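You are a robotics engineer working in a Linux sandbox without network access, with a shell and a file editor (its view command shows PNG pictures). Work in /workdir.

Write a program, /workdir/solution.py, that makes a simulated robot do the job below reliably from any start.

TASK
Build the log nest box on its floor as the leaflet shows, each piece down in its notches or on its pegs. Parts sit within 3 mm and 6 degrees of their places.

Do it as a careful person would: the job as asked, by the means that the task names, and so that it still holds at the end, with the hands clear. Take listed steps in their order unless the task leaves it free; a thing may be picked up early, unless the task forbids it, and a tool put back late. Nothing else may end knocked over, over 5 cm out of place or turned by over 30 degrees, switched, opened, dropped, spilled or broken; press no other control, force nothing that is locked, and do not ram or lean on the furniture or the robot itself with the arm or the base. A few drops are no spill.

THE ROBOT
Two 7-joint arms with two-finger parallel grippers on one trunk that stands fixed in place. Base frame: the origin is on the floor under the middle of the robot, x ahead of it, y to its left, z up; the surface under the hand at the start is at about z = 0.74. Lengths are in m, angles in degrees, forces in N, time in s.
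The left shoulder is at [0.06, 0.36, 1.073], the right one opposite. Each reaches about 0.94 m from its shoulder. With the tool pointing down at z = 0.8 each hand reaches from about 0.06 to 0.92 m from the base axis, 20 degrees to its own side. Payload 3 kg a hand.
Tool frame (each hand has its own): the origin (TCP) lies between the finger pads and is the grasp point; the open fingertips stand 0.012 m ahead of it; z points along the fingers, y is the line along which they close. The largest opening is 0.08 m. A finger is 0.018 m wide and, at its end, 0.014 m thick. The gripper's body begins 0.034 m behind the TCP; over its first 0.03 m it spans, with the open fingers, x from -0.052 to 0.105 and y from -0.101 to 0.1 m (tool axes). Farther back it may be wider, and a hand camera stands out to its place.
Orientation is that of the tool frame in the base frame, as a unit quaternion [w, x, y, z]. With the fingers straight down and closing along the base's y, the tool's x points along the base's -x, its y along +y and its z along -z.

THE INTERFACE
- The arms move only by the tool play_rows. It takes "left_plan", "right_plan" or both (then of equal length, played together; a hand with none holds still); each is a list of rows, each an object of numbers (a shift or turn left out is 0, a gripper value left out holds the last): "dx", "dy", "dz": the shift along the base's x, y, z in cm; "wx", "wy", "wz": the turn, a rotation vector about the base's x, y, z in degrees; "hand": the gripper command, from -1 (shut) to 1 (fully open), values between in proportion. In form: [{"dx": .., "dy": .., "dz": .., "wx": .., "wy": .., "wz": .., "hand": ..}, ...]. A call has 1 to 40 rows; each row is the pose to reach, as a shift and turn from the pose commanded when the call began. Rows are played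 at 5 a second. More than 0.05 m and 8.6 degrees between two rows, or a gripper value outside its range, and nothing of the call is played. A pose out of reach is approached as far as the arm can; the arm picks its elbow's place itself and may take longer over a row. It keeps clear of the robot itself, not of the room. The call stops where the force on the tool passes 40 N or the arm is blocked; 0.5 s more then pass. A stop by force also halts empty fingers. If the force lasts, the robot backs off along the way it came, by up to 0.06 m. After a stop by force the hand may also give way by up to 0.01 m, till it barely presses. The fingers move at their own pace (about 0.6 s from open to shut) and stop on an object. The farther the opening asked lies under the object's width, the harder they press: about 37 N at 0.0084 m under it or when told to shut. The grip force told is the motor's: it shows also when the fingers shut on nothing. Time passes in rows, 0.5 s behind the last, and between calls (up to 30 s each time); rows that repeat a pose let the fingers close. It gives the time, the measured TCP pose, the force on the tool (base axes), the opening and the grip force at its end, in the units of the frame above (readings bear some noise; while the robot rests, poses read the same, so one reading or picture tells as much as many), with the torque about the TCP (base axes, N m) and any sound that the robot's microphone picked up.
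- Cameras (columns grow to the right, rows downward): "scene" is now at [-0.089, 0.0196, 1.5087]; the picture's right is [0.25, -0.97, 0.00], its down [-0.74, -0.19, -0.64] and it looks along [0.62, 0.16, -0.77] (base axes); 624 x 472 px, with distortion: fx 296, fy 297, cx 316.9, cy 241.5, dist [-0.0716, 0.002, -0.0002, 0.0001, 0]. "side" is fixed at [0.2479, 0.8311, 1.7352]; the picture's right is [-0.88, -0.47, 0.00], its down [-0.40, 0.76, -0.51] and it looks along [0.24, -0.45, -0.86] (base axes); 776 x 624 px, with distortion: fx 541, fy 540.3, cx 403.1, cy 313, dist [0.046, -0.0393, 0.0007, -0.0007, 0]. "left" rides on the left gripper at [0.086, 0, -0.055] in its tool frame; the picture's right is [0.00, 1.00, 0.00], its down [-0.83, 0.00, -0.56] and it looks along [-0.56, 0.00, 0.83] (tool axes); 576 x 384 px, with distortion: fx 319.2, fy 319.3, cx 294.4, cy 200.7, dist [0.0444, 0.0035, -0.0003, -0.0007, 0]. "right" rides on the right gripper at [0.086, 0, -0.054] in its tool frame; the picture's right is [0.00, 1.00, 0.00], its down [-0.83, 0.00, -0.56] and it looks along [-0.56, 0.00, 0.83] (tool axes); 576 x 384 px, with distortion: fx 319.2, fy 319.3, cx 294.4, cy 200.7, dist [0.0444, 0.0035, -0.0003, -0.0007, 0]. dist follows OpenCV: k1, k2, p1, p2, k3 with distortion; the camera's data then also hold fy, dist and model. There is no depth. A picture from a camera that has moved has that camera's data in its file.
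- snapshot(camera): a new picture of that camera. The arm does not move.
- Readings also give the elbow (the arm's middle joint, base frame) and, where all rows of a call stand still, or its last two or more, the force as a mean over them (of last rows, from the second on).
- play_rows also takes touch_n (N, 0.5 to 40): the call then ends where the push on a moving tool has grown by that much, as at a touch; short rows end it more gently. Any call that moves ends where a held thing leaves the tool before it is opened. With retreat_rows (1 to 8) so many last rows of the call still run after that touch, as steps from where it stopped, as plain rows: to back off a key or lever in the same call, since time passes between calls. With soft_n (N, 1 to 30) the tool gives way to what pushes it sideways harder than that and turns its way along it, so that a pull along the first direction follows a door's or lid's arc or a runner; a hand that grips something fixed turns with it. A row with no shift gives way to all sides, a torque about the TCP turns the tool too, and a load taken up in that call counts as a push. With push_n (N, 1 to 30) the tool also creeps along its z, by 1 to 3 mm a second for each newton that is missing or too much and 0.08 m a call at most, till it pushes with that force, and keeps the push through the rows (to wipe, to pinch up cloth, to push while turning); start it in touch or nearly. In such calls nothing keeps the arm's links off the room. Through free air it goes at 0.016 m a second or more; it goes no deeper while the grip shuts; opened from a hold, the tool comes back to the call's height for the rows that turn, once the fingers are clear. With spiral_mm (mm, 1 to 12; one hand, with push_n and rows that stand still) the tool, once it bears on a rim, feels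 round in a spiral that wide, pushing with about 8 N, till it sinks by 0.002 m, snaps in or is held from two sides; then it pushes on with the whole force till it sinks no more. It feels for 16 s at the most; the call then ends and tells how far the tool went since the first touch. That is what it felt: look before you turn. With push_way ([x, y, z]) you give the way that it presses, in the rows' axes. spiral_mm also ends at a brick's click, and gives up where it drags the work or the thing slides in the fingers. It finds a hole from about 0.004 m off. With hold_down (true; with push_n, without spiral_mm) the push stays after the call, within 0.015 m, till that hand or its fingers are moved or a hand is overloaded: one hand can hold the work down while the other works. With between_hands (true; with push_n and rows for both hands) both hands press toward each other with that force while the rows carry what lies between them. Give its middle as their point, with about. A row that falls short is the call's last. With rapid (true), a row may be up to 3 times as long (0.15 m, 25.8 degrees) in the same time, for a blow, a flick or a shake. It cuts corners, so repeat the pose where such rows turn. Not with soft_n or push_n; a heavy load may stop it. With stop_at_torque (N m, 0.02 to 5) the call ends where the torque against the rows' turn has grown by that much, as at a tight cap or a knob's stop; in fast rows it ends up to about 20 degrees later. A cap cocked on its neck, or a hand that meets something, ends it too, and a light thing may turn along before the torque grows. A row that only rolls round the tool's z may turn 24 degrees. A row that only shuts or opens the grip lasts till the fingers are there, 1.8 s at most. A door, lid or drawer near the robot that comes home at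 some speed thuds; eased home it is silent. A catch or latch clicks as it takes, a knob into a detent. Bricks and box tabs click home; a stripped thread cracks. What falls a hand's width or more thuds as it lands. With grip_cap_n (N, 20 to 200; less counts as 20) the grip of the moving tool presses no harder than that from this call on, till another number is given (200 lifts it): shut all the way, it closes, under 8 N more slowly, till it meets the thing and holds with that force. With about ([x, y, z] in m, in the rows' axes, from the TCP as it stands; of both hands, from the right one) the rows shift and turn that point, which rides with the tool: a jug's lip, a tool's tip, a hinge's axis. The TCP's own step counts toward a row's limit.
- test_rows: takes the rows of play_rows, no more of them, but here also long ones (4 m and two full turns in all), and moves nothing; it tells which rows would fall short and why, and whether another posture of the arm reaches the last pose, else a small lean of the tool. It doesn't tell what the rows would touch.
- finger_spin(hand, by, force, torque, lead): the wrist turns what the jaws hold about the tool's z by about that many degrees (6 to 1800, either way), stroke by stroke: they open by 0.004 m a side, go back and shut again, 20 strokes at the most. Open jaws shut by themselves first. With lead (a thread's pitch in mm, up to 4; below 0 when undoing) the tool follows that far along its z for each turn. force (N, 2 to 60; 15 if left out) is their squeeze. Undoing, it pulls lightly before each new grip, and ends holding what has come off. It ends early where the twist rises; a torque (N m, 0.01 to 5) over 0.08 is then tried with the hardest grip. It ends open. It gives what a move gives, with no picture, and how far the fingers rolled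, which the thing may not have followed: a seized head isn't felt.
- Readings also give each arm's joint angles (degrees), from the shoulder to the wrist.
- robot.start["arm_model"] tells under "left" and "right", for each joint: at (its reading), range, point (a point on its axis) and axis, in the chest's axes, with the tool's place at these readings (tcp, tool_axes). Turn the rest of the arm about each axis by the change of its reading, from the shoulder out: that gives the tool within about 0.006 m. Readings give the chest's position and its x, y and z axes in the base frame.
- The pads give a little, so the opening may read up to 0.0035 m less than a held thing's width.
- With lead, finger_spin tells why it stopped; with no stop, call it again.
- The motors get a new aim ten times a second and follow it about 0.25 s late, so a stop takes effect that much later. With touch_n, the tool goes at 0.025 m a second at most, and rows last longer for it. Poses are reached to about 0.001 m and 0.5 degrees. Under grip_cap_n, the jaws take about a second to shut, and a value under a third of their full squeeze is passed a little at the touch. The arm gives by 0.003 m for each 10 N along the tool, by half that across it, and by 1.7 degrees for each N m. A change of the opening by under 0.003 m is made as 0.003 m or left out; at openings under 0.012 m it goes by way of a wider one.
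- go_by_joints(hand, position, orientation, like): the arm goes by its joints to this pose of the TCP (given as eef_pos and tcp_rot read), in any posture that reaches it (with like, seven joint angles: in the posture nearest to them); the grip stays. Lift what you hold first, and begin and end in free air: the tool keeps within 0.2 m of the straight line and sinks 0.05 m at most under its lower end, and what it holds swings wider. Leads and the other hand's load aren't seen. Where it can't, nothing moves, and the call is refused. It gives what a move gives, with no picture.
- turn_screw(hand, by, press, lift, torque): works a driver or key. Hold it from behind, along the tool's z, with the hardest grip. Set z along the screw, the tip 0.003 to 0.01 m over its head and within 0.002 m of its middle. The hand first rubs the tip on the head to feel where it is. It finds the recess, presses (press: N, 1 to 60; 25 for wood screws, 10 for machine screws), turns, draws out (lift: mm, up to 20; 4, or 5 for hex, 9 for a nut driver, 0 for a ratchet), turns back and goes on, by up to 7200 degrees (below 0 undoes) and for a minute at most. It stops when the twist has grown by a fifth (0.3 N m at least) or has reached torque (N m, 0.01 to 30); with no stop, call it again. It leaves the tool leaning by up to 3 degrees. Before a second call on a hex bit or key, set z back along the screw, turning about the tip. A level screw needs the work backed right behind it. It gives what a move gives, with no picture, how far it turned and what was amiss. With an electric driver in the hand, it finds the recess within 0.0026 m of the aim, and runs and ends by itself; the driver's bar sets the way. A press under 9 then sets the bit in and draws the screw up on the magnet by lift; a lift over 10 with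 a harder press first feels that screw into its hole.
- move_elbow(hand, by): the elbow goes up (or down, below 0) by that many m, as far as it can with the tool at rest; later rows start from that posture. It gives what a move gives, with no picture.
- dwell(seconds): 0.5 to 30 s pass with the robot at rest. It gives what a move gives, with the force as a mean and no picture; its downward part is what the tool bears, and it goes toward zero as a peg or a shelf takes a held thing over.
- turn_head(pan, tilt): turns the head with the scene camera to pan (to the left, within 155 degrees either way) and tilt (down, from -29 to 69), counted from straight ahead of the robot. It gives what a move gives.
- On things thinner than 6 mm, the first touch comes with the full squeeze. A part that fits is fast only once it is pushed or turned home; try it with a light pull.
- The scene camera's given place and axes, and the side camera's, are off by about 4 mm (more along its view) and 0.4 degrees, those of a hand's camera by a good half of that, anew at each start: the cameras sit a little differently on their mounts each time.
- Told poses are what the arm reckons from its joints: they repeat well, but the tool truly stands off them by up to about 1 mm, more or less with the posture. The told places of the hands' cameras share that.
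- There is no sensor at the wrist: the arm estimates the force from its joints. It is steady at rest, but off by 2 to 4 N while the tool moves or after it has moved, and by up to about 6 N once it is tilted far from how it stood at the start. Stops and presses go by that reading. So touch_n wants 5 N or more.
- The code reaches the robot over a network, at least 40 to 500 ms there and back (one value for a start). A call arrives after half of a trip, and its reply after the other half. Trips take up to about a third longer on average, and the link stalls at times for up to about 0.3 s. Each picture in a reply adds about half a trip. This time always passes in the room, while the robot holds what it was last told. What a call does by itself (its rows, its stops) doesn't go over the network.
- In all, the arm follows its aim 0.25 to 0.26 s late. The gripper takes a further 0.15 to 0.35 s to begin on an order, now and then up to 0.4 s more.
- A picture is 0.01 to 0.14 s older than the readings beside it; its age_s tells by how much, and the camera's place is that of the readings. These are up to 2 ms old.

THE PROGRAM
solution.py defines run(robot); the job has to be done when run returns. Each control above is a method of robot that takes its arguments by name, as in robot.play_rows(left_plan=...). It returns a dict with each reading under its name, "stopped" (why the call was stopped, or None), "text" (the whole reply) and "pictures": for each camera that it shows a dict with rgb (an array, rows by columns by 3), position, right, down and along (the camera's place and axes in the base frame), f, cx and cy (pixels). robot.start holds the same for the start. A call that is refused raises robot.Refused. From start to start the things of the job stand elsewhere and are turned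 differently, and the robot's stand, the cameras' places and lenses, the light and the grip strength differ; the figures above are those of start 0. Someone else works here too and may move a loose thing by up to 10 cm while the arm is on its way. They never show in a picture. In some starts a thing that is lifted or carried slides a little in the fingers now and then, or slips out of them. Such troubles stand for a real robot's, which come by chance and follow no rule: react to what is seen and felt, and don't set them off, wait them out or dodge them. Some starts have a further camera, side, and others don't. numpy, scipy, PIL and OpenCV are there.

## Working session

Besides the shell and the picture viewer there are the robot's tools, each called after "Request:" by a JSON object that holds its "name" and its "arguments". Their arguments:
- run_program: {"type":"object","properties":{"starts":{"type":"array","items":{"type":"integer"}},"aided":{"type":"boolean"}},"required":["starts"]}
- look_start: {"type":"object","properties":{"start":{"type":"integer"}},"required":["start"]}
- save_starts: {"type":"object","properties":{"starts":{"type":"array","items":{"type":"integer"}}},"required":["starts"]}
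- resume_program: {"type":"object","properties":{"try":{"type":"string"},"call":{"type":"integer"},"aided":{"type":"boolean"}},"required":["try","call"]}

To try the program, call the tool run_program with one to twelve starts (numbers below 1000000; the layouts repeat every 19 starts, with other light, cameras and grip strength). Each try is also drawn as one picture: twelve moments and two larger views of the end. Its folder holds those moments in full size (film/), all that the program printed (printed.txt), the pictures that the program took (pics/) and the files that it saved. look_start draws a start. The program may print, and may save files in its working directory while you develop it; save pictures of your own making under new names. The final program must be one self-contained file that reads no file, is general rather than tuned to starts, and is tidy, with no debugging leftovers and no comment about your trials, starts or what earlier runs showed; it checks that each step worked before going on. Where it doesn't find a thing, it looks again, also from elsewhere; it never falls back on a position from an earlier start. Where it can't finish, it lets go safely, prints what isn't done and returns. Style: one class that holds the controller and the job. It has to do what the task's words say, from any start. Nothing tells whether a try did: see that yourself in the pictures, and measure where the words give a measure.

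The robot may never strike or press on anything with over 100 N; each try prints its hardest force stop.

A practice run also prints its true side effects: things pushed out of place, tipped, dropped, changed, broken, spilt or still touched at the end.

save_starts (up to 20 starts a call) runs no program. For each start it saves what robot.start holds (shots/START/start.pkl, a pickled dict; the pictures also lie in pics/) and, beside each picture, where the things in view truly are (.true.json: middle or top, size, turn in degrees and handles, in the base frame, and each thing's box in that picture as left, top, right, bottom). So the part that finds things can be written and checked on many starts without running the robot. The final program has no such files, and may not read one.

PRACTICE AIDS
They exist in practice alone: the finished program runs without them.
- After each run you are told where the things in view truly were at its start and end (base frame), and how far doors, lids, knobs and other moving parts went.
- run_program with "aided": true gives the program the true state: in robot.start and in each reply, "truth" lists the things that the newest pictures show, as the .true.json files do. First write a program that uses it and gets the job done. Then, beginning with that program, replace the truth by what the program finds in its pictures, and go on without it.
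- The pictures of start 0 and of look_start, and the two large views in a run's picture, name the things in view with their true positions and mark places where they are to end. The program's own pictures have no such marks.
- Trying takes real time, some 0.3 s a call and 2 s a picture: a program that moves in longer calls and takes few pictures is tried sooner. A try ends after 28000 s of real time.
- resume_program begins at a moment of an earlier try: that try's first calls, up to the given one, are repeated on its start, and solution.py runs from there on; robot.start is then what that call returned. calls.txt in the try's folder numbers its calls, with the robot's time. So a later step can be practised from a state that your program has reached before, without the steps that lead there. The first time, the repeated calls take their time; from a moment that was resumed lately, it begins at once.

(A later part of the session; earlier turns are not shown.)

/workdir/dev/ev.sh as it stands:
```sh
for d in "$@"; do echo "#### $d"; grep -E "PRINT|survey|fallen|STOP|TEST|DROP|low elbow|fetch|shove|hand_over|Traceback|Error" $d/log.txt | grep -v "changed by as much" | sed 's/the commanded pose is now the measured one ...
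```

```bash
cd /workdir; bash dev/ev.sh runs/016_start34 runs/016_start35 | cut -c1-190
```

```text
#### runs/016_start34
[39 92s] survey house 0 [0.73 0.74 0.75 0.76] 77s
[46 134s] DROP long log [0.484 0.349 0.845]
[49 139s] PRINT Step 1: the long log left the fingers.
[78 177s] survey house 0 [0.72 0.75 0.76 0.76] 68s
[78 177s] fallen long log [459.7 366. 750.9 69.5 68.9 68.9] lying 0.76
[80 210s] == step 1 shove left long log [0.46 0.366] -> [0.497 0.366] cost -1.7 open 0 grip [-82. 23. -9.3 -69.3 -69.3 -69.3] 1s
[86 224s] PRINT Step 1: the long log does not lie as expected.
[115 263s] survey house 0 [0.7 0.72 0.75 0.76] 67s
[115 263s] fallen long log [493.2 364.7 751. 69.1 69.5 69.5] lying 0.78
[118 297s] == step 1 shove left long log [0.493 0.365] -> [0.456 0.364] cost 1.4 open 0 grip [-20. 23. 9.2 -69.3 -69.3 -69.3] 1s
[124 311s] PRINT Step 1: the long log does not lie as expected.
[153 350s] survey house 0 [0.71 0.73 0.76 0.79] 59s
[153 350s] fallen long log [468.3 363.7 750.8 68.3 70.8 70.8] lying 0.73
[155 383s] == step 1 shove left long log [0.468 0.364] -> [0.505 0.365] cost -0.8 open 0 grip [ 20. 23. -9.2 -69.3 -69.3 -69.3] 1s
[159 391s] STOP left stopped in row 2 (left hand): the force on the tool passed its limit at 40 N ; [0.4584, 0.383, 0.7743] [-0.5, -2.0, -0.2] 0.0 {}
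[161 394s] PRINT Step 1: the long log does not lie as expected.
[190 433s] survey house 0 [0.7 0.76 0.76 0.77] 69s
[190 433s] fallen long log [468.2 363.3 750.9 68.2 71. 71. ] lying 0.77
[192 466s] == step 1 shove left long log [0.468 0.363] -> [0.505 0.365] cost -0.1 open 0 grip [ 82. 23. -9.2 -69.3 -69.3 -69.3] 1s
[198 480s] PRINT Step 1: the long log does not lie as expected.
[227 518s] survey house 0 [0.7 0.73 0.75 0.78] 69s
[227 518s] fallen long log [497.7 364.1 751.1 69. 69.7 69.7] lying 0.80
[229 551s] == step 1 shove left long log [0.498 0.364] -> [0.461 0.364] cost 0.5 open 0 grip [-82. 23. 9.2 -69.3 -69.3 -69.3] 1s
[235 567s] PRINT Step 1: the long log does not lie as expected.
[264 606s] survey house 0 [0.73 0.75 0.76 0.78] 23s
[264 606s] fallen long log [462.3 364.4 750.9 69.2 69.4 69.4] lying 0.75
[267 633s] == step 1 shove left long log [0.462 0.364] -> [0.499 0.365] cost 1.8 open 0 grip [-20. 23. -9.2 -69.3 -69.3 -69.3] 1s
[273 647s] PRINT Step 1: the long log does not lie as expected.
[303 686s] survey house 0 [0.7 0.74 0.76 0.77] 64s
[303 686s] fallen long log [487.9 364.6 750.9 68.5 70.5 70.5] lying 0.76
[305 719s] == step 1 shove left long log [0.488 0.365] -> [0.525 0.366] cost 3.7 open 0 grip [ 82. 23. -9.3 -69.3 -69.3 -69.3] 1s
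[311 732s] PRINT Step 1: the long log does not lie as expected.
[340 771s] survey house 0 [0.7 0.71 0.76 0.77] 118s
[340 771s] fallen long log [499.7 364.1 751. 68.6 70.3 70.3] lying 0.78
[341 804s] PRINT Not built in: long log, long log, short log, short log, long log, long log, short log, short log, long log, long log, short log, short log, long log, long log, gable, gable,
#### runs/016_start35
[39 112s] survey house 0 [0.81 0.83 0.83 0.84] 32s
[100 273s] PRINT Step 5: the left fingers did not close on their part.
[131 329s] survey house 4 [0.79 0.81 0.81 0.82] 23s
[153 410s] DROP long log [0.631 0.383 0.845]
[156 416s] PRINT Step 6: the long log left the fingers.
[186 468s] survey house 5 [0.8 0.81 0.82 0.83] 20s
[239 635s] DROP long log [0.545 0.241 0.886]
[242 640s] PRINT Step 9: the long log left the fingers.
[271 691s] survey house 8 [0.82 0.83 0.84 0.84] 18s
[271 691s] fallen long log [554.4 308.9 750.7 88.9 16.3 16.3] lying 0.84
[273 714s] == step 9 fetch left long log [0.554 0.309] -> [0.624 0.38 ] cost 9.4 open 38 grip [-41. -7. 0. 88.8 -17.3 -17.3] 3s
[288 759s] == step 9 shove left long log [0.625 0.38 ] -> [0.593 0.362] cost 1.4 open 0 grip [-82. -23. 9.2 69.3 -69.3 69.3] 1s
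[294 775s] PRINT Step 9: the long log does not lie as expected.
[323 828s] survey house 8 [0.82 0.82 0.84 0.85] 19s
[323 828s] fallen long log [623.7 378.8 750.7 51.7 91.4 91.4] lying 0.85
[326 853s] == step 9 shove left long log [0.624 0.379] -> [0.592 0.36 ] cost 1.6 open 0 grip [ 20. 23. 9.2 -69.3 -69.3 -69.3] 1s
[332 869s] PRINT Step 9: the long log does not lie as expected.
[361 921s] survey house 8 [0.81 0.82 0.83 0.85] 21s
[361 921s] fallen long log [602. 365.6 750.9 50.6 92.6 92.6] lying 0.89
[363 945s] == step 9 shove left long log [0.602 0.366] -> [0.633 0.386] cost -0.4 open 0 grip [-20. 23. -9.3 -69.3 -69.3 -69.3] 1s
[369 962s] PRINT Step 9: the long log does not lie as expected.
[398 1014s] survey house 8 [0.82 0.82 0.83 0.84] 20s
[398 1014s] fallen long log [611.9 372.9 750.8 47. 96.1 96.1] lying 0.87
[400 1038s] == step 9 shove left long log [0.612 0.373] -> [0.641 0.396] cost 2.1 open 0 grip [-82. 23. -9.3 -69.3 69.3 69.3] 1s
[406 1058s] PRINT Step 9: the long log does not lie as expected.
[436 1115s] survey house 8 [0.82 0.82 0.83 0.85] 64s
[436 1115s] fallen long log [623.3 381.1 752.3 62.2 126.9 66.7] askew 0.90
[438 1148s] == step 9 fetch left long log [0.623 0.381] -> [0.6 0.404] cost 20.8 open 29 grip [-40. -9. -2.6 106. 0. 0. ] 2s
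[453 1186s] == step 9 shove left long log [0.598 0.407] -> [0.631 0.39 ] cost 1.4 open 0 grip [-20. -23. 9.3 69.3 69.3 -69.3] 1s
[459 1202s] PRINT Step 9: the long log does not lie as expected.
[488 1253s] survey house 8 [0.8 0.82 0.83 0.86] 21s
[488 1253s] fallen long log [607.2 402.7 751.1 80.8 47.1 47.1] lying 0.89
[491 1280s] == step 9 shove left long log [0.607 0.403] -> [0.575 0.421] cost 1.2 open 0 grip [ 82. 23. 9.2 -69.3 -69.3 -69.3] 1s
[497 1296s] PRINT Step 9: the long log does not lie as expected.
[526 1346s] survey house 8 [0.82 0.83 0.84 0.84] 54s
[526 1346s] fallen long log [595.7 408.7 752.3 49.7 29.4 56.1] askew 0.89
[527 1380s] PRINT Not built in: long log, long log, short log, short log, long log, long log, gable, gable, ridge, roof, roof, chimney.
```

```bash
cd /workdir && bash dev/ev.sh runs/016_start28 runs/016_start31 | cut -c1-190
```

```text
#### runs/016_start28
[39 108s] survey house 0 [0.82 0.83 0.83 0.84] 30s
[150 401s] DROP short log [ 0.584 -0.062 0.845]
[152 405s] STOP left None [0.5837, -0.062, 0.8453] [-1.4, 1.7, 1.5] 0.032 {'heard': 'thud'}
[153 407s] PRINT Step 8: the short log left the fingers.
[182 459s] survey house 7 [0.82 0.83 0.84 0.85] 23s
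[203 537s] STOP left stopped in row 6 (left hand): the held thing left the tool; [0.3732, 0.373, 0.8146] [-1.2, 1.8, 1.1] 0.0 {}
[203 537s] PRINT Step 9: the long log left the fingers.
[234 590s] survey house 8 [0.82 0.83 0.86 0.86] 22s
[303 782s] DROP long log [0.541 0.143 0.902]
[306 788s] PRINT Step 13: the long log left the fingers.
[344 926s] survey house 12 [0.83 0.86 0.86 0.87] 126s
[358 989s] PRINT Step 14: found no long log that a hand can get at.
[393 1088s] survey house 13 [0.85 0.86 0.86 0.86] 86s
[393 1088s] PRINT Step 14: found no long log that a hand can get at.
[427 1215s] survey house 13 [0.84 0.86 0.86 0.87] 81s
[427 1215s] PRINT Step 14: found no long log that a hand can get at.
[461 1341s] survey house 13 [0.84 0.85 0.87 0.88] 71s
[461 1341s] PRINT Step 14: found no long log that a hand can get at.
[495 1466s] survey house 13 [0.86 0.86 0.87 0.87] 81s
[495 1466s] PRINT Step 14: found no long log that a hand can get at.
[530 1594s] survey house 13 [0.85 0.87 0.87 0.87] 73s
[530 1594s] PRINT Step 14: found no long log that a hand can get at.
[564 1717s] survey house 13 [0.85 0.86 0.86 0.87] 81s
[564 1717s] PRINT Step 14: found no long log that a hand can get at.
[598 1844s] survey house 13 [0.85 0.85 0.87 0.88] 77s
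[598 1844s] PRINT Step 14: found no long log that a hand can get at.
[632 1967s] survey house 13 [0.86 0.86 0.87 0.88] 81s
[633 2002s] PRINT Not built in: long log, gable, gable, ridge, roof, roof, chimney.
#### runs/016_start31
[39 85s] survey house 0 [0.83 0.84 0.86 0.87] 23s
[90 215s] DROP short log [0.327 0.01 0.845]
[93 220s] STOP left None [0.3273, 0.0102, 0.8455] [-0.1, 1.4, -1.2] 0.0 {'heard': 'thud'}
[93 220s] PRINT Step 4: the short log left the fingers.
[132 344s] survey house 3 [0.62 0.83 0.85 0.85] 151s
[132 344s] fallen short log [ 884.4 66. 1001.1 -18.2 104.4 95.2] askew 0.62
[133 344s] == step 4 fetch left short log [0.884 0.066] -> [0.36 0.452] cost 5.4 open 38 grip [-24. -4.5 0. 90. 0. 0. ] 1s
[135 378s] PRINT Step 4: the short log does not lie as expected.
[173 501s] survey house 3 [0.82 0.84 0.85 0.86] 154s
[224 636s] STOP right stopped in row 7 (right hand): the held thing left the tool; [0.6647, -0.0502, 0.8342] [-0.7, -0.2, -0.2] 0.0 {}
[224 636s] PRINT Step 7: the short log left the fingers.
[265 765s] survey house 6 [0.79 0.84 0.85 0.88] 143s
[338 939s] PRINT Step 12: found no short log that a hand can get at.
[374 1025s] survey house 11 [0.85 0.86 0.88 0.9 ] 78s
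[374 1025s] PRINT Step 12: found no short log that a hand can get at.
[408 1136s] survey house 11 [0.85 0.86 0.87 0.88] 83s
[408 1136s] PRINT Step 12: found no short log that a hand can get at.
[437 1203s] survey house 11 [0.7 0.85 0.88 0.88] 48s
[437 1203s] fallen short log [ 889.1 68.4 1010.6 -17. 108.8 102.6] askew 0.70
[439 1235s] == step 12 fetch left short log [0.889 0.068] -> [ 0.648 -0.028] cost 4.0 open 38 grip [-24. -4.5 0. 90. 0. 0. ] 1s
[441 1241s] PRINT Step 12: the short log does not lie as expected.
[480 1368s] survey house 11 [0.85 0.85 0.89 0.9 ] 118s
[480 1368s] PRINT Step 12: found no short log that a hand can get at.
[519 1522s] survey house 11 [0.86 0.88 0.89 0.91] 122s
[519 1522s] PRINT Step 12: found no short log that a hand can get at.
[557 1675s] survey house 11 [0.85 0.88 0.89 0.9 ] 115s
[557 1675s] PRINT Step 12: found no short log that a hand can get at.
[595 1827s] survey house 11 [0.85 0.89 0.9 0.9 ] 125s
[595 1827s] PRINT Step 12: found no short log that a hand can get at.
[633 1970s] survey house 11 [0.84 0.85 0.89 0.89] 94s
[635 2000s] PRINT Not built in: short log, long log, long log, gable, gable, ridge, roof, roof, chimney.
```

```bash
cd /workdir; ls; wc -l src/*; ls tries 2>/dev/null | tail -30; ls dev exp
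```

```text
alltrue.txt
dev
exp
pics
runs
shots
solution.py
src
src_old1
start0
v
  255 src/a_shapes.py
  405 src/b_vision.py
  117 src/c_arm.py
  208 src/d_job.py
  497 src/e_job.py
   88 src/z_dev.py
 1570 total
dev:
base.py
crop.py
ed.py
ends.py
ev.sh
fit1.pkl
fit1.py
fit2.pkl
fit2.py
fit3.pkl
fit3.py
fit4.py
geo.py
kit.py
moved.py
ov.py
shapefit.py
sheet.py
slides.py
sumlog.py
surv.py
t1.py
t10.py
t11.py
t12.py
t13.py
t14.py
t15.py
t2.py
t3.py
t4.py
t5.py
t6.py
t7.py
t8.py
t9.py
tl.py
tr.py

exp:
e12.py
e13.py
keys.py
reach.py
```

```bash
cd /workdir; cat src/a_shapes.py src/b_vision.py
```

```text
"""Builds the log nest box of the leaflet with two arms and their hand cameras.

Poses are 4 x 4 matrices in the base frame, in metres; shapes are drawn in millimetres.
"""
from collections import Counter
from functools import cache
from itertools import chain, islice, product
from types import SimpleNamespace as Record

import cv2
import numpy as np
from numpy.linalg import inv, norm
from scipy.ndimage import gaussian_filter1d
from scipy.spatial import ConvexHull
from scipy.spatial.transform import Rotation

MM = 1e-3
TABLE = 0.74
HANDS = ("left", "right")


def changed(record, **fields):
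    return Record(**{**vars(record), **fields})


def cheapest(records, count=None):
    return sorted(records, key=lambda record: record.cost)[:count]


def other_than(hand):
    return HANDS[hand == "left"]


# ---------------------------------------------------------------- poses

def frame(x=0.0, y=0.0, z=0.0, yaw=0.0, pitch=0.0, roll=0.0):
    pose = np.eye(4)
    pose[:3, :3] = Rotation.from_euler("ZYX", [yaw, pitch, roll], degrees=True).as_matrix()
    pose[:3, 3] = x, y, z
    return pose


def twist(motion):
    """The pose made of a shift and a rotation vector."""
    pose = frame(*motion[:3])
    pose[:3, :3] = Rotation.from_rotvec(motion[3:]).as_matrix()
    return pose


def untwist(pose):
    return np.r_[pose[:3, 3], Rotation.from_matrix(pose[:3, :3]).as_rotvec()]


def apply(pose, points):
    return points @ pose[:3, :3].T + pose[:3, 3]


def apart(a, b):
    """Distance and angle (degrees) between two poses."""
    motion = untwist(inv(a) @ b)
    return norm(motion[:3]), np.degrees(norm(motion[3:]))


def spread(x, y, z, roll, pitch, yaw):
    """How far a pose may be off along and about its own axes, from mm and degrees."""
    return np.r_[np.multiply([x, y, z], MM), np.radians([roll, pitch, yaw])]


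# ---------------------------------------------------------------- shapes

def box(x0, x1, y0, y1, z0, z1):
    return np.array([[[x0, y0, z], [x1, y0, z], [x1, y1, z], [x0, y1, z]] for z in (z0, z1)], float)


def lathe(*profile):
    angle = np.linspace(0, 2 * np.pi, 20, endpoint=False)
    return np.array([np.c_[r * np.cos(angle), r * np.sin(angle), 0 * angle + z] for r, z in profile])


def prism(section, half_depth):
    """An outline in x and z, drawn out along y."""
    return np.array([[(x, y, z) for x, z in section] for y in (-half_depth, half_depth)], float)


def peg(height):
    return lathe((3.75, 0), (3.75, height - 1.3), (2.5, height))


def log_body(length, notch, half=False):
    """Rings of a notched log along x, and the convex solids that fill it."""
    z = np.array([0, 3, 5.5, 7.5, 9, 10, 10.6, 10.9, 11])
    y = (11 ** 3 - z ** 3) ** (1 / 3)
    y, z = np.r_[y, -y[-2::-1]], np.r_[z, z[-2::-1]]
    if not half:
        y, z = np.r_[y, -y[1:-1]], np.r_[z, -z[1:-1]]
    cut = np.clip(z, -5.5, 5.5)
    flare, flat = abs(z - cut) * 2 / 5.5, 0 * z
    end = [(notch - 11.35 - flare, y, z), (notch - 11.35 + flat, y, cut), (notch + 11.35 + flat, y, cut),
           (notch + 11.35 + flare, y, z), (length / 2 - 1.5 + flat, y, z), (length / 2 + flat, 0.86 * y, 0.86 * z)]
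    end = np.transpose(end, (0, 2, 1))
    rings = np.concatenate([end[::-1] * [-1, 1, 1], end])
    coarse = rings[:, ::2]
    return rings, [coarse[[0, 2]], coarse[[3, 8]], coarse[[5, 6]], coarse[[9, 11]]]


def edge_samples(rings, step):
    """Points on the edges of a lofted body: place, direction and the normals of the two faces."""
    after = np.roll(rings, -1, axis=1)
    caps = [np.broadcast_to(np.cross(a, b).sum(0), rings[:1].shape)
            for a, b in ((after[0], rings[0]), (rings[-1], after[-1]))]
    faces = np.concatenate([caps[0], np.cross(after[:-1] - rings[1:], after[1:] - rings[:-1]), caps[1]])
    faces *= np.sign(caps[1][0, 0] @ (rings[-1] - rings[0]).mean(0))
    faces /= norm(faces, axis=2, keepdims=True) + 1e-9
    pairs = ((rings, rings[:-1]), (after, rings[1:]), (faces[:-1], faces[1:-1]),
             (faces[1:], np.roll(faces[1:-1], 1, axis=1)))
    start, end, one, other = (np.vstack([a.reshape(-1, 3), b.reshape(-1, 3)]) for a, b in pairs)
    length = norm(end - start, axis=1)
    real = (length > 1e-3) & (norm(one, axis=1) * norm(other, axis=1) > 0.5) & ((one * other).sum(1) < 0.99999)
    count = np.ceil(length / step).astype(int) * real
    i = np.repeat(np.arange(len(count)), count)
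    share = (np.arange(len(i)) - (count.cumsum() - count)[i] + 0.5) / count[i]
    along = (end - start)[i]
    return (start[i] + along * share[:, None]) * MM, along / count[i, None] * MM, one[i], other[i]


def make_shape(bodies, solids, step=2.5):
    """Edge samples for fitting, convex solids for hiding, and a cloud of surface points for clearances."""
    points, pieces, one, other = map(np.vstack, zip(*(edge_samples(rings, step) for rings in bodies)))
    low, high = points.min(0), points.max(0)
    hulls = [ConvexHull(s.reshape(-1, 3) * MM) for s in (box(*np.c_[low, high].ravel() / MM), *solids)]
    planes = [np.unique(hull.equations.round(7), axis=0) for hull in hulls]
    blend = np.array([(i, j, 30 - i - j) for i in range(31) for j in range(31 - i)]) / 30
    skin = np.vstack([points] + [(blend @ hull.points[hull.simplices]).reshape(-1, 3) for hull in hulls[1:]])
    _, sparse = np.unique(np.round(skin / (2.2 * step * MM)) @ [1e6, 1e3, 1], return_index=True)
    return Record(points=points, pieces=pieces, normals=(one, other), sharp=(one * other).sum(1) < 0.8,
                  low=low, high=high, bounds=planes[0], solids=planes[1:], cloud=skin[sparse])


def make_shapes():
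    long, long_solids = log_body(188, 66)
    short, short_solids = log_body(152, 48)
    spike = peg(14) + [0, 0, 11]

    board = box(-105, 105, -85, 85, 0, 20)
    sill, sill_solids = log_body(152, 48, half=True)
    sills = [[s[..., [1, 0, 2]] + [x, 0, 20] for x in (-66, 66)] for s in (sill, *sill_solids)]

    side = [(34.4, 0), (36.65, 5.5), (59.35, 5.5), (61.6, 0), (76, 0), (76, 12.7), (13.3, 61.6), (12.2, 61.6), (11.4, 56)]
    gable = prism(side + [(-x, z) for x, z in side[::-1]], 11)
    slope, pin = gable[:, [1, 2, 5, 6, 8]], apply(frame(52.7, 0, 30.8, pitch=38), peg(12.3))
    pins = [pin, pin * [-1, 1, 1]]

    panel = [box(-98, 98, -50, 50, 0, 6), box(-45, 45, -7, 7, 6, 19.5)]
    holes = [lathe((4.9, 0), (4.9, 6)) + [x, 0, 0] for x in (-66, 66)]
    chimney = lathe((10, 0), (10, 34), (12.5, 34.1), (12.5, 36), (0.3, 43.5))
    stand = prism([(0, 0), (125, 270), (250, 0)], 210)
    return {
        "floor": make_shape([board, *sills[0]], [board, *sum(sills[1:], [])]),
        "long log": make_shape([long], long_solids),
        "short log": make_shape([short], short_solids),
        "ridge": make_shape([long, spike], [*long_solids, spike]),
        "gable": make_shape([gable, *pins], [gable[:, [0, 8, 9, 17]], slope, slope * [-1, 1, 1], *pins]),
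        "roof": make_shape(panel + holes, panel),
        "chimney": make_shape([chimney], [chimney[:2], chimney[2:]], step=1.5),
        "leaflet": make_shape([stand], [stand], step=5),
    }


SHAPES = make_shapes()
LOGS = ("long log", "short log", "ridge")
UPRIGHT = frame()


def make_part(kind, pose):
    return Record(kind=kind, shape=SHAPES[kind], pose=pose)


@cache
def lies(kind):
    """The ways in which a part can lie on the table."""
    if kind == "chimney":
        return [UPRIGHT, frame(pitch=86), frame(pitch=-86)]
    return [UPRIGHT, frame(roll=90), frame(roll=-90)] if kind in (*LOGS, "gable") else [UPRIGHT]


def lie_of(part):
    return max(lies(part.kind), key=lambda lie: lie[2, :3] @ part.pose[2, :3])


def level(part):
    """The part's frame without its lie, so that z points up."""
    return part.pose @ inv(lie_of(part))


def heading(pose):
    return np.degrees(np.arctan2(pose[1, 0], pose[0, 0]))


def resting(kind, x, y, yaw, lie=UPRIGHT):
    """The pose of a part that lies on the table."""
    return frame(x, y, TABLE - (SHAPES[kind].points @ lie[2, :3]).min(), yaw) @ lie


def settled(part):
    """The pose that the part would have if it lay flat on the table where it is."""
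    return resting(part.kind, *part.pose[:2, 3], heading(level(part)), lie_of(part))


def askew(part):
    """Whether the part leans or lies on something else."""
    return norm(apply(part.pose - settled(part), part.shape.cloud), axis=1).mean() > 2.5 * MM


def cloud_of(parts):
    return np.vstack([np.zeros((0, 3))] + [apply(part.pose, part.shape.cloud) for part in parts])


def without(parts, *left_out):
    return [part for part in parts if all(part is not other for other in left_out)]


def distance(part, other):
    return norm((part.pose - other.pose)[:2, 3])


def core_of(shape):
    """Points a little way under a shape's surface."""
    return 0.8 * shape.cloud + 0.2 * shape.cloud.mean(0)


def clashes(part, others):
    """Whether a good share of the part lies within the others."""
    core = apply(part.pose, core_of(part.shape)[::3])
    inside = np.zeros(len(core), bool)
    for other in others:
        for solid in other.shape.solids if distance(part, other) < 0.4 else ():
            inside |= (apply(inv(other.pose), core) @ solid[:, :3].T + solid[:, 3] < 0).all(1)
    return inside.mean() > 0.15


def leaflet_steps():
    """The pieces in the leaflet's order, each with its place in the floor's frame."""
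    steps = []
    for course in range(7):
        z = (31 + 11 * course) * MM
        for side in (-1, 1):
            steps.append(("short log", frame(side * 66 * MM, 0, z, 90)) if course % 2 else
                         ("long log", frame(0, side * 48 * MM, z)))
    steps += [("gable", frame(side * 66 * MM, 0, 97 * MM, 90)) for side in (-1, 1)]
    steps += [("ridge", frame(z=158.5 * MM))]
    steps += [("roof", frame(0, side * 52.7 * MM, 127.8 * MM, roll=-side * 38)) for side in (-1, 1)]
    return steps + [("chimney", frame(z=169.5 * MM))]


STEPS = leaflet_steps()


# ---------------------------------------------------------------- fitting shapes to pictures

def make_view(picture, hand, tool, width):
    """A hand camera's picture with its lens, its told place and the pixels that the fingers leave free."""
    told = np.eye(4)
    told[:3] = np.transpose([picture[key] for key in ("right", "down", "along", "position")])
    told = twist(untwist(told))
    view = Record(hand=hand, told=told, pose=told, rgb=np.asarray(picture["rgb"]),
                  focal=np.array([picture["f"], picture.get("fy", picture["f"])]),
                  centre=np.array([picture["cx"], picture["cy"]]), dist=picture.get("dist", np.zeros(5)))
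    view.light = (view.rgb / np.float32(255)) ** 1.5
    view.free = np.ones(view.rgb.shape[:2], np.uint8)
    gap = width / MM / 2
    for side, (thick, top, tip) in product((-1, 1), ((17, -8, 13), (32, -36, -8))):
        finger = box(-11, 11, side * (gap - 1), side * (gap + thick), top, tip).reshape(-1, 3) * MM
        corners = project(view, apply(tool, finger)).astype(np.int32)
        cv2.fillConvexPoly(view.free, cv2.convexHull(corners), 0)
    return view


def shrunk(view):
    """The view at half its size, for things so near that their edges are soft."""
    light = cv2.resize(cv2.GaussianBlur(view.light, (0, 0), 0.5), None, fx=0.5, fy=0.5, interpolation=cv2.INTER_AREA)
    return changed(view, light=light, free=view.free[::2, ::2], focal=view.focal / 2, centre=view.centre / 2 - 0.25)


def project(view, points):
    """Pixels of points; what lies behind the camera or far aside lands outside the picture."""
    local = apply(inv(view.pose), points)
    x, y = (np.clip(local[..., i] / np.maximum(local[..., 2], 1e-6), -1.5, 1.5) for i in (0, 1))
    k1, k2, p1, p2, k3 = view.dist
    r = x * x + y * y
    gain = 1 + r * (k1 + r * (k2 + r * k3))
    bent = [x * gain + 2 * p1 * x * y + p2 * (r + 2 * x * x), y * gain + 2 * p2 * x * y + p1 * (r + 2 * y * y)]
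    return np.stack(bent, -1) * view.focal + view.centre


def sample(image, pixels, outside=None):
    mode = cv2.BORDER_REPLICATE if outside is None else cv2.BORDER_CONSTANT
    return cv2.remap(image, pixels.astype(np.float32), None, cv2.INTER_LINEAR, borderMode=mode, borderValue=outside)


def pierces(planes, eye, points):
    """Whether the lines from the eye to the points pass through a convex solid."""
    near, far = (p @ planes[:, :3].T + planes[:, 3] + 0.2 * MM for p in (points, eye))
    with np.errstate(divide="ignore", invalid="ignore"):
        cross = near / (near - far)
    enter = np.where(near > 0, np.where(far <= 0, cross, np.inf), 0).max(1)
    leave = np.where(far > 0, np.where(near <= 0, cross, -np.inf), 1).min(1)
    return enter < leave


def in_sight(view, points, scene):
    """Indices of the points that lie in the picture, hidden by neither a finger nor a part of the scene."""
    pixels = project(view, points)
    i = np.flatnonzero(((pixels > 4) & (pixels < np.subtract(view.free.shape[::-1], 5))).all(1))
    i = i[view.free[pixels[i, 1].astype(int), pixels[i, 0].astype(int)] > 0]
    for part in scene:
        into = inv(part.pose)
        eye, local = apply(into, view.pose[:3, 3]), apply(into, points[i])
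        near = np.flatnonzero(pierces(part.shape.bounds, eye, local))
        if len(near):
            i = np.delete(i, near[np.any([pierces(s, eye, local[near]) for s in part.shape.solids], 0)])
    return i


def outline(view, part, scene):
    """Indices of the part's edge samples that should show as edges in the picture."""
    shape = part.shape
    sight = apply(inv(part.pose), view.pose[:3, 3]) - shape.points
    one, other = ((normals * sight).sum(1) > 0 for normals in shape.normals)
    i = np.flatnonzero((one != other) | (one & shape.sharp))
    return i[in_sight(view, apply(part.pose, shape.points[i]), [part] + [p for p in scene if p is not part])]


def find_edges(view, points, pieces, radius):
    """Looks across each projected edge piece for the picture's edge."""
    pixels = project(view, points)
    along = project(view, points + pieces / 2) - project(view, points - pieces / 2)
    length = norm(along, axis=1) + 1e-9
    along /= length[:, None]
    across = along[:, ::-1] * [1, -1]
    steps = np.arange(-radius - 2, radius + 2.1, 0.5)
    lines = pixels[:, None] + across[:, None] * steps[:, None]
    profile = sum(sample(view.light, lines + k * along[:, None]) for k in (-1, 0, 1)) / 3
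    slope = 2 * norm(gaussian_filter1d(profile, 1.4, axis=1, order=1), axis=2)
    peaks = (slope >= np.roll(slope, 1, 1)) & (slope > np.roll(slope, -1, 1)) & (abs(steps) <= radius)
    best = np.clip((peaks * slope * np.exp(-(steps / radius) ** 2)).argmax(1), 1, len(steps) - 2)
    row = np.arange(len(points))
    before, peak, after = (slope[row, best + k] for k in (-1, 0, 1))
    offset = steps[best] + 0.25 * np.clip((before - after) / np.minimum(before - 2 * peak + after, -1e-9), -1, 1)
    contrast = peak / (profile[row, best].mean(1) + 0.08) * peaks.any(1)
    gradient = np.stack([((project(view, points + d) - pixels) * across).sum(1) for d in np.eye(3) * 1e-5], 1) / 1e-5
< truncated lines 351-364 >
...se.
    Given the cameras' mounts, it corrects these too.
    """
    spreads = [s for _, s in bodies]
    moved = np.zeros((len(bodies), 6))
    if mounts:
        spreads += [spread(3, 3, 3, 0.3, 0.3, 0.3)] * len(HANDS) + [spread(0.3, 0.3, 0.3, 0.03, 0.03, 0.03)] * len(views)
        moved = np.vstack([moved, [untwist(mounts[hand]) for hand in HANDS], np.zeros((len(views), 6))])
    trust = 1 / np.concatenate(spreads) ** 2
    for turn, radius in enumerate(radii):
        if turn % 3 == 0:
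            shown = [[[(part, outline(view, part, scene)) for part in parts] for parts, _ in bodies] for view in views]
        blocks = []
        for (v, view), (b, (parts, _)) in product(enumerate(views), enumerate(bodies)):
            points = np.vstack([apply(p.pose, p.shape.points[i]) for p, i in shown[v][b]])
            if len(points) < 8:
                continue
            edges = find_edges(view, points, np.vstack([p.shape.pieces[i] @ p.pose[:3, :3].T for p, i in shown[v][b]]), radius)
            slots, effect = [b], leverage(parts[0].pose, points, edges.gradient)
            if mounts:
                slots += [len(bodies) + HANDS.index(view.hand), len(bodies) + len(HANDS) + v]
                effect = np.hstack([effect, np.tile(-leverage(view.pose, points, edges.gradient), 2)])
            blocks.append((np.add.outer(np.multiply(slots, 6), range(6)).ravel(), effect, edges))
        step = np.zeros(moved.size)
        for power in (0, 1, 1, 2, 2, 2):
            matrix, pull = np.diag(trust), -trust * moved.ravel()
            for columns, effect, edges in blocks:
                miss = (edges.offset - effect @ step[columns]) / max(0.5, radius / 4)
                weighted = effect.T * edges.strength * edges.share / (1 + miss ** 2) ** power / max(1, radius / 3) ** 2
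                matrix[np.ix_(columns, columns)] += weighted @ effect
                pull[columns] += weighted @ edges.offset
            step = np.linalg.solve(matrix, pull)
        moved += step.reshape(-1, 6)
        for (parts, _), motion in zip(bodies, step.reshape(-1, 6)):
            shift = parts[0].pose @ twist(motion) @ inv(parts[0].pose)
            for part in parts:
                part.pose = shift @ part.pose
        if mounts:
            mounts.update(zip(HANDS, map(twist, moved[len(bodies):])))
            for view, drift in zip(views, moved[-len(views):]):
                view.pose = view.told @ mounts[view.hand] @ twist(drift)


def agreement(views, part, scene, among=None):
    """The share of the part's visible edges (or of some among them) that the pictures bear out, and their amount."""
    found = total = 0.0
    for view in views:
        i = outline(view, part, scene)
        i = i if among is None else i[among[i]]
        if len(i):
            edges = find_edges(view, apply(part.pose, part.shape.points[i]), part.shape.pieces[i] @ part.pose[:3, :3].T, 2)
            found += (edges.share * edges.strength * (abs(edges.offset) < 1.3)).sum()
            total += edges.share.sum()
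    return found / max(total, 1.0), total


def joint_agreement(views, parts, scene):
    """The same share for several parts together; it tends to a half where little of them shows."""
    shares, amounts = np.transpose([agreement(views, part, scene) for part in parts])
    return (shares @ amounts + 8) / (amounts.sum() + 17)


def likeness(views, part, scene):
    """How well the pictures bear out a part: its lengthwise edges and the others count alike."""
    lengthwise = abs(part.shape.pieces[:, 0]) > 0.99 * norm(part.shape.pieces, axis=1)
    shares = [agreement(views, part, scene, among) for among in (lengthwise, ~lengthwise)]
    return np.mean([share for share, amount in shares if amount > 4] or [0])


def peg_likeness(views, pose, scene):
    """How well the pictures bear out the ridge's peg on a long log at that pose."""
    ridge = make_part("ridge", pose)
    return agreement(best_views(views, ridge), ridge, scene, ridge.shape.points[:, 2] > 12.5 * MM)[0]


def search(views, part, wide, narrow):
    """Fits a part from its expected pose and from others strewn widely about it, and keeps the likeliest fit."""
    expected, coarse, fits = part.pose, [shrunk(view) for view in views], []
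    for k, offset in enumerate(np.random.default_rng(0).normal(size=(16, 6)) * wide):
        part.pose = expected @ twist(offset * (k > 0))
        if k > 0:
            fit(coarse, [([part], wide)], [], (6, 4, 3))
        fit(views, [([part], narrow)], [], (5, 3, 2, 2))
        strangeness = norm(untwist(inv(expected) @ part.pose) / wide) ** 2
        fits.append((agreement(views, part, [])[0] - 0.015 * strangeness, part.pose))
    part.pose = max(fits, key=lambda pair: pair[0])[1]


def best_views(views, part, count=5):
    """The views that show most of a part."""
    def shown(view):
        points = cloud_of([part])[::10]
        return len(in_sight(view, points, [])) / norm(view.pose[:3, 3] - points.mean(0))
    return sorted(views, key=shown)[-count:]


def likeliest_fit(views, guesses, leeway, scene):
    """Fits each guess, and gives the one that the pictures bear out best, with its likeness."""
    best = Record(likeness=0)
    for part in guesses:
        near = best_views(views, part)
        fit(near, [([part], leeway(part))], scene, (8, 6, 4, 3, 2))
        part.likeness = likeness(near, part, scene)
        if part.likeness > best.likeness and not clashes(part, scene):
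            best = part
    return best


# ---------------------------------------------------------------- finding parts on the table

CELL = 2 * MM
GRID = np.stack(np.meshgrid(np.arange(0.12, 1.1, CELL), np.arange(-0.7, 1.08, CELL), indexing="ij"), -1)


def grid_at(height):
    return np.dstack([GRID, np.full(GRID.shape[:2], TABLE + height * MM)])


def ramp(values, zero, one):
    return np.clip((values - zero) / (one - zero), 0, 1)


def colours(view):
    """How much each pixel looks like wood, roof, chimney, paper and bare table, judged against the table's colour."""
    tone = np.log(cv2.GaussianBlur(view.rgb.astype(np.float32), (0, 0), 0.7) + 8)
    middle = project(view, grid_at(0)[70:400:4, 130:750:4])
    spots = sample(tone, middle)[sample(view.free, middle, 0) > 0]
    tone -= np.median(spots[spots[:, 1] < np.percentile(spots[:, 1], 60)], axis=0)
    bright, red, blue = tone[..., 1], tone[..., 0] - tone[..., 1], tone[..., 2] - tone[..., 1]
    return {
        "wood": ramp(bright - 2 * blue, 0.4, 0.8) * ramp(red, -0.45, -0.3) * ramp(blue, 0.14, 0.06),
        "green": ramp(red, -0.3, -0.5) * ramp(blue, -0.3, -0.15),
        "black": ramp(blue - red, 0.15, 0.35) * ramp(bright, 0.6, 0.3) * ramp(red, -0.6, -0.45),
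        "paper": cv2.morphologyEx(ramp(bright, 0.5, 0.8) * ramp(blue, -0.02, 0.08), cv2.MORPH_CLOSE, np.ones((7, 7))),
        "bare": ramp(np.hypot(red, blue), 0.22, 0.14) * ramp(bright, 0.8, 0.6),
    }


def plan_of(views, colour, height):
    """A map of that colour on the level at that height (mm), from all views, the steep ones counting most."""
    points = grid_at(height)
    total, weights = np.zeros(GRID.shape[:2], np.float32), np.full(GRID.shape[:2], 1e-6, np.float32)
    for view in views:
        pixels, sight = project(view, points), view.pose[:3, 3] - points
        weight = sample(view.free, pixels, 0) * (sight[..., 2] / norm(sight, axis=2)) ** 8
        total += weight * sample(view.colours[colour], pixels)
        weights += weight
    return total / weights


def stencil(half_length, half_width, yaw):
    """A filter that answers to a filled rectangle (mm) with an empty surround."""
    reach = int((np.hypot(half_length, half_width) + 10) * MM / CELL)
    x, y = np.mgrid[-reach:reach + 1, -reach:reach + 1] * CELL / MM
    c, s = np.cos(np.radians(yaw)), np.sin(np.radians(yaw))
    u, v = abs(c * x + s * y) - half_length, abs(c * y - s * x) - half_width
    zones = (np.maximum(u, v) < -1, (abs(v - 6) < 3) & (u < 0), (abs(u - 6) < 3) & (v < 0))
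    return sum(weight * zone / zone.sum() for weight, zone in zip((1, -0.5, -0.5), zones)).astype(np.float32)


# kind: colour, and sections as (height, half length, half width, weight)
SECTIONS = {
    "floor": ("wood", [(15, 105, 85, 1)]),
    "long log": ("wood", [(13, 94, 11, 1)]),
    "short log": ("wood", [(13, 76, 11, 1)]),
    "gable": ("wood", [(13, 76, 11, 0.5), (44, 38, 11, 0.7)]),
    "roof": ("green", [(6, 98, 50, 1)]),
    "chimney": ("black", [(13, 8, 8, 0.5), (36, 10, 10, 0.5)]),
}


def candidates(views, kinds, least):
    """Likely upright parts of these kinds, the likeliest first."""
    plans = {key: plan_of(views, *key) for key in {(SECTIONS[k][0], s[0]) for k in kinds for s in SECTIONS[k][1]}}
    found = []
    for kind in kinds:
        colour, sections = SECTIONS[kind]
        best, yaws = np.zeros(GRID.shape[:2], np.float32), np.zeros(GRID.shape[:2])
        for yaw in range(0, 180, 180 if kind == "chimney" else 4):
            score = sum(weight * cv2.filter2D(plans[colour, height], -1, stencil(length, width, yaw))
                        for height, length, width, weight in sections)
            yaws[score > best] = yaw
            best = np.maximum(best, score)
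        for i, j in np.argwhere((best > least) & (best == cv2.dilate(best, np.ones((15, 15))))):
            found.append((best[i, j], make_part(kind, resting(kind, *GRID[i, j], yaws[i, j]))))
    return [part for _, part in sorted(found, key=lambda pair: -pair[0])]


def hull_of(mask, share):
    """The convex hull of a map's larger patches."""
    rims = cv2.findContours(mask.astype(np.uint8), cv2.RETR_EXTERNAL, cv2.CHAIN_APPROX_SIMPLE)[0]
    if not rims:
        raise RuntimeError("the table or the leaflet was not seen")
    least = share * max(map(cv2.contourArea, rims))
    points = np.vstack([rim for rim in rims if cv2.contourArea(rim) >= least])
    return cv2.fillConvexPoly(np.zeros(mask.shape, np.float32), cv2.convexHull(points), 1)


def find_ground(views):
    """A map of the table's top."""
    return hull_of(cv2.morphologyEx(plan_of(views, "bare", 0), cv2.MORPH_OPEN, np.ones((25, 25))) > 0.6, 0.15)


def find_leaflet(views, ground):
    """The leaflet on its stand, from the two near corners of its bright patch."""
    paper = GRID[hull_of(plan_of(views, "paper", 2) * ground > 0.5, 0.2) > 0]
    right, left = (paper[(paper @ [1, side * 0.6]).argmin()] for side in (1, -1))
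    x, y = left - right
    return make_part("leaflet", resting("leaflet", *(left + right) / 2, np.degrees(np.arctan2(-x, y))))


def cells(points):
    """The maps' indices at these points."""
    index = np.clip(np.round((points[..., :2] - GRID[0, 0]) / CELL), 0, np.subtract(GRID.shape[:2], 1)).astype(int)
    return index[..., 0], index[..., 1]


def height_map(parts):
    """How high the parts stand over each cell of the table."""
    heights, cloud = np.zeros(GRID.shape[:2]), cloud_of(parts)
    np.maximum.at(heights, cells(cloud), cloud[:, 2] - TABLE)
    return cv2.morphologyEx(heights, cv2.MORPH_CLOSE, np.ones((5, 5)))


# ---------------------------------------------------------------- finding a part that fell, however it lies

def edge_field(view, scene):
    """Each pixel's edge as a vector at twice its angle; edges that the scene accounts for count less."""
    light = cv2.GaussianBlur(view.light, (0, 0), 0.7)
    down, right = np.gradient(light, axis=(0, 1))
    field = np.dstack([(right ** 2 - down ** 2).sum(2), (2 * right * down).sum(2)])
    size = norm(field, axis=2) + 1e-12
    weight = view.free.astype(np.float32)
    for part in scene:
        for pixel in project(view, apply(part.pose, part.shape.points[outline(view, part, scene)])):
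            cv2.circle(weight, pixel.round().astype(int), 2, 0.2, -1)
    weight *= ramp(np.sqrt(size) / (light.mean(2) + 0.08), 0.03, 0.15) / size
    return cv2.GaussianBlur(field * weight[..., None], (0, 0), 1.5)


def apply_each(poses, points):
    return points @ poses[:, :3, :3].transpose(0, 2, 1) + poses[:, None, :3, 3]


def dropped(shape, turn, spots, heights):
    """The poses in which a part, turned so, tips to rest over each of the spots."""
    points = apply(turn, shape.cloud)
    middle = points.mean(0)
    points = points[points[:, 2].argsort()] - middle
    feet = points[np.unique(np.round(points[:, :2] / (12 * MM)) @ [1e3, 1], return_index=True)[1]]
    lift = heights[cells(spots[:, None] + feet[:, :2])] - feet[:, 2]
    slope = np.zeros((len(spots), 2))
    for step in 0.25 * 0.75 ** np.arange(13):
        lever = feet[(lift - slope @ feet[:, :2].T).argmax(1), :2]
        slope += step * lever / np.maximum(norm(lever, axis=1, keepdims=True), 0.04)
    tilts = Rotation.from_rotvec(np.arctan(slope) @ [[0, -1, 0], [1, 0, 0]]).as_matrix()
    poses = np.tile(turn, (len(spots), 1, 1))
    poses[:, :3, :3] = tilts @ turn[:3, :3]
    poses[:, :3, 3] = np.c_[spots, TABLE + (lift - slope @ feet[:, :2].T).max(1)] - tilts @ middle
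    return poses


def promise(views, kind, colour, poses):
    """A quick score for many like poses of a part, from its colour and its edges."""
    shape = SHAPES[kind]
    core = core_of(shape)[:: len(shape.cloud) // 8]
    score = np.mean([sample(view.colours[colour], project(view, apply_each(poses, core)), 1) for view in views], (0, 2))
    likely = np.flatnonzero(score > 0.6)
    score *= 0.2
    for view in views if len(likely) else ():
        model = make_part(kind, poses[likely[len(likely) // 2]])
        i = outline(view, model, [])
        i = i[:: len(i) // 30 + 1]
        if len(i):
            start, end = (project(view, apply(model.pose, shape.points[i] + k * shape.pieces[i])) for k in (0, 1))
            angle = 2 * np.arctan2(*(end - start).T[::-1])
            edges = sample(view.edges, project(view, apply_each(poses[likely], shape.points[i])), 0)
            score[likely] -= (edges * np.c_[np.cos(angle), np.sin(angle)]).sum(2).mean(1) / len(views)
    return score


def fallen_guesses(views, kind, scene, ground):
    """Likely poses of a part that lies on the table or on anything in the scene, the likeliest first."""
    colour, guesses = SECTIONS[kind][0], []
    heights = height_map(scene)
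    for view in views:
        view.edges = edge_field(view, scene)
    coloured = np.max([plan_of(views, colour, height) for height in range(10, 200, 24)], axis=0) * ground > 0.6
    places = GRID[::2, ::2][coloured[::2, ::2]]
    tiles = np.round(places / 0.16) @ [1e3, 1]
    for spots in (places[tiles == tile] for tile in np.unique(tiles)):
        near = best_views(views, make_part("floor", resting("floor", *spots.mean(0), 0)))
        for lie, yaw in product(lies(kind)[: 2 if kind in LOGS else 3], range(0, 180, 5)):
            poses = dropped(SHAPES[kind], frame(yaw=yaw) @ lie, spots, heights)
            score = promise(near, kind, colour, poses)
            guesses += [(score[i], poses[i]) for i in score.argsort()[-2:]]
    return [make_part(kind, pose) for _, pose in sorted(guesses, key=lambda guess: -guess[0])[:80]]
```

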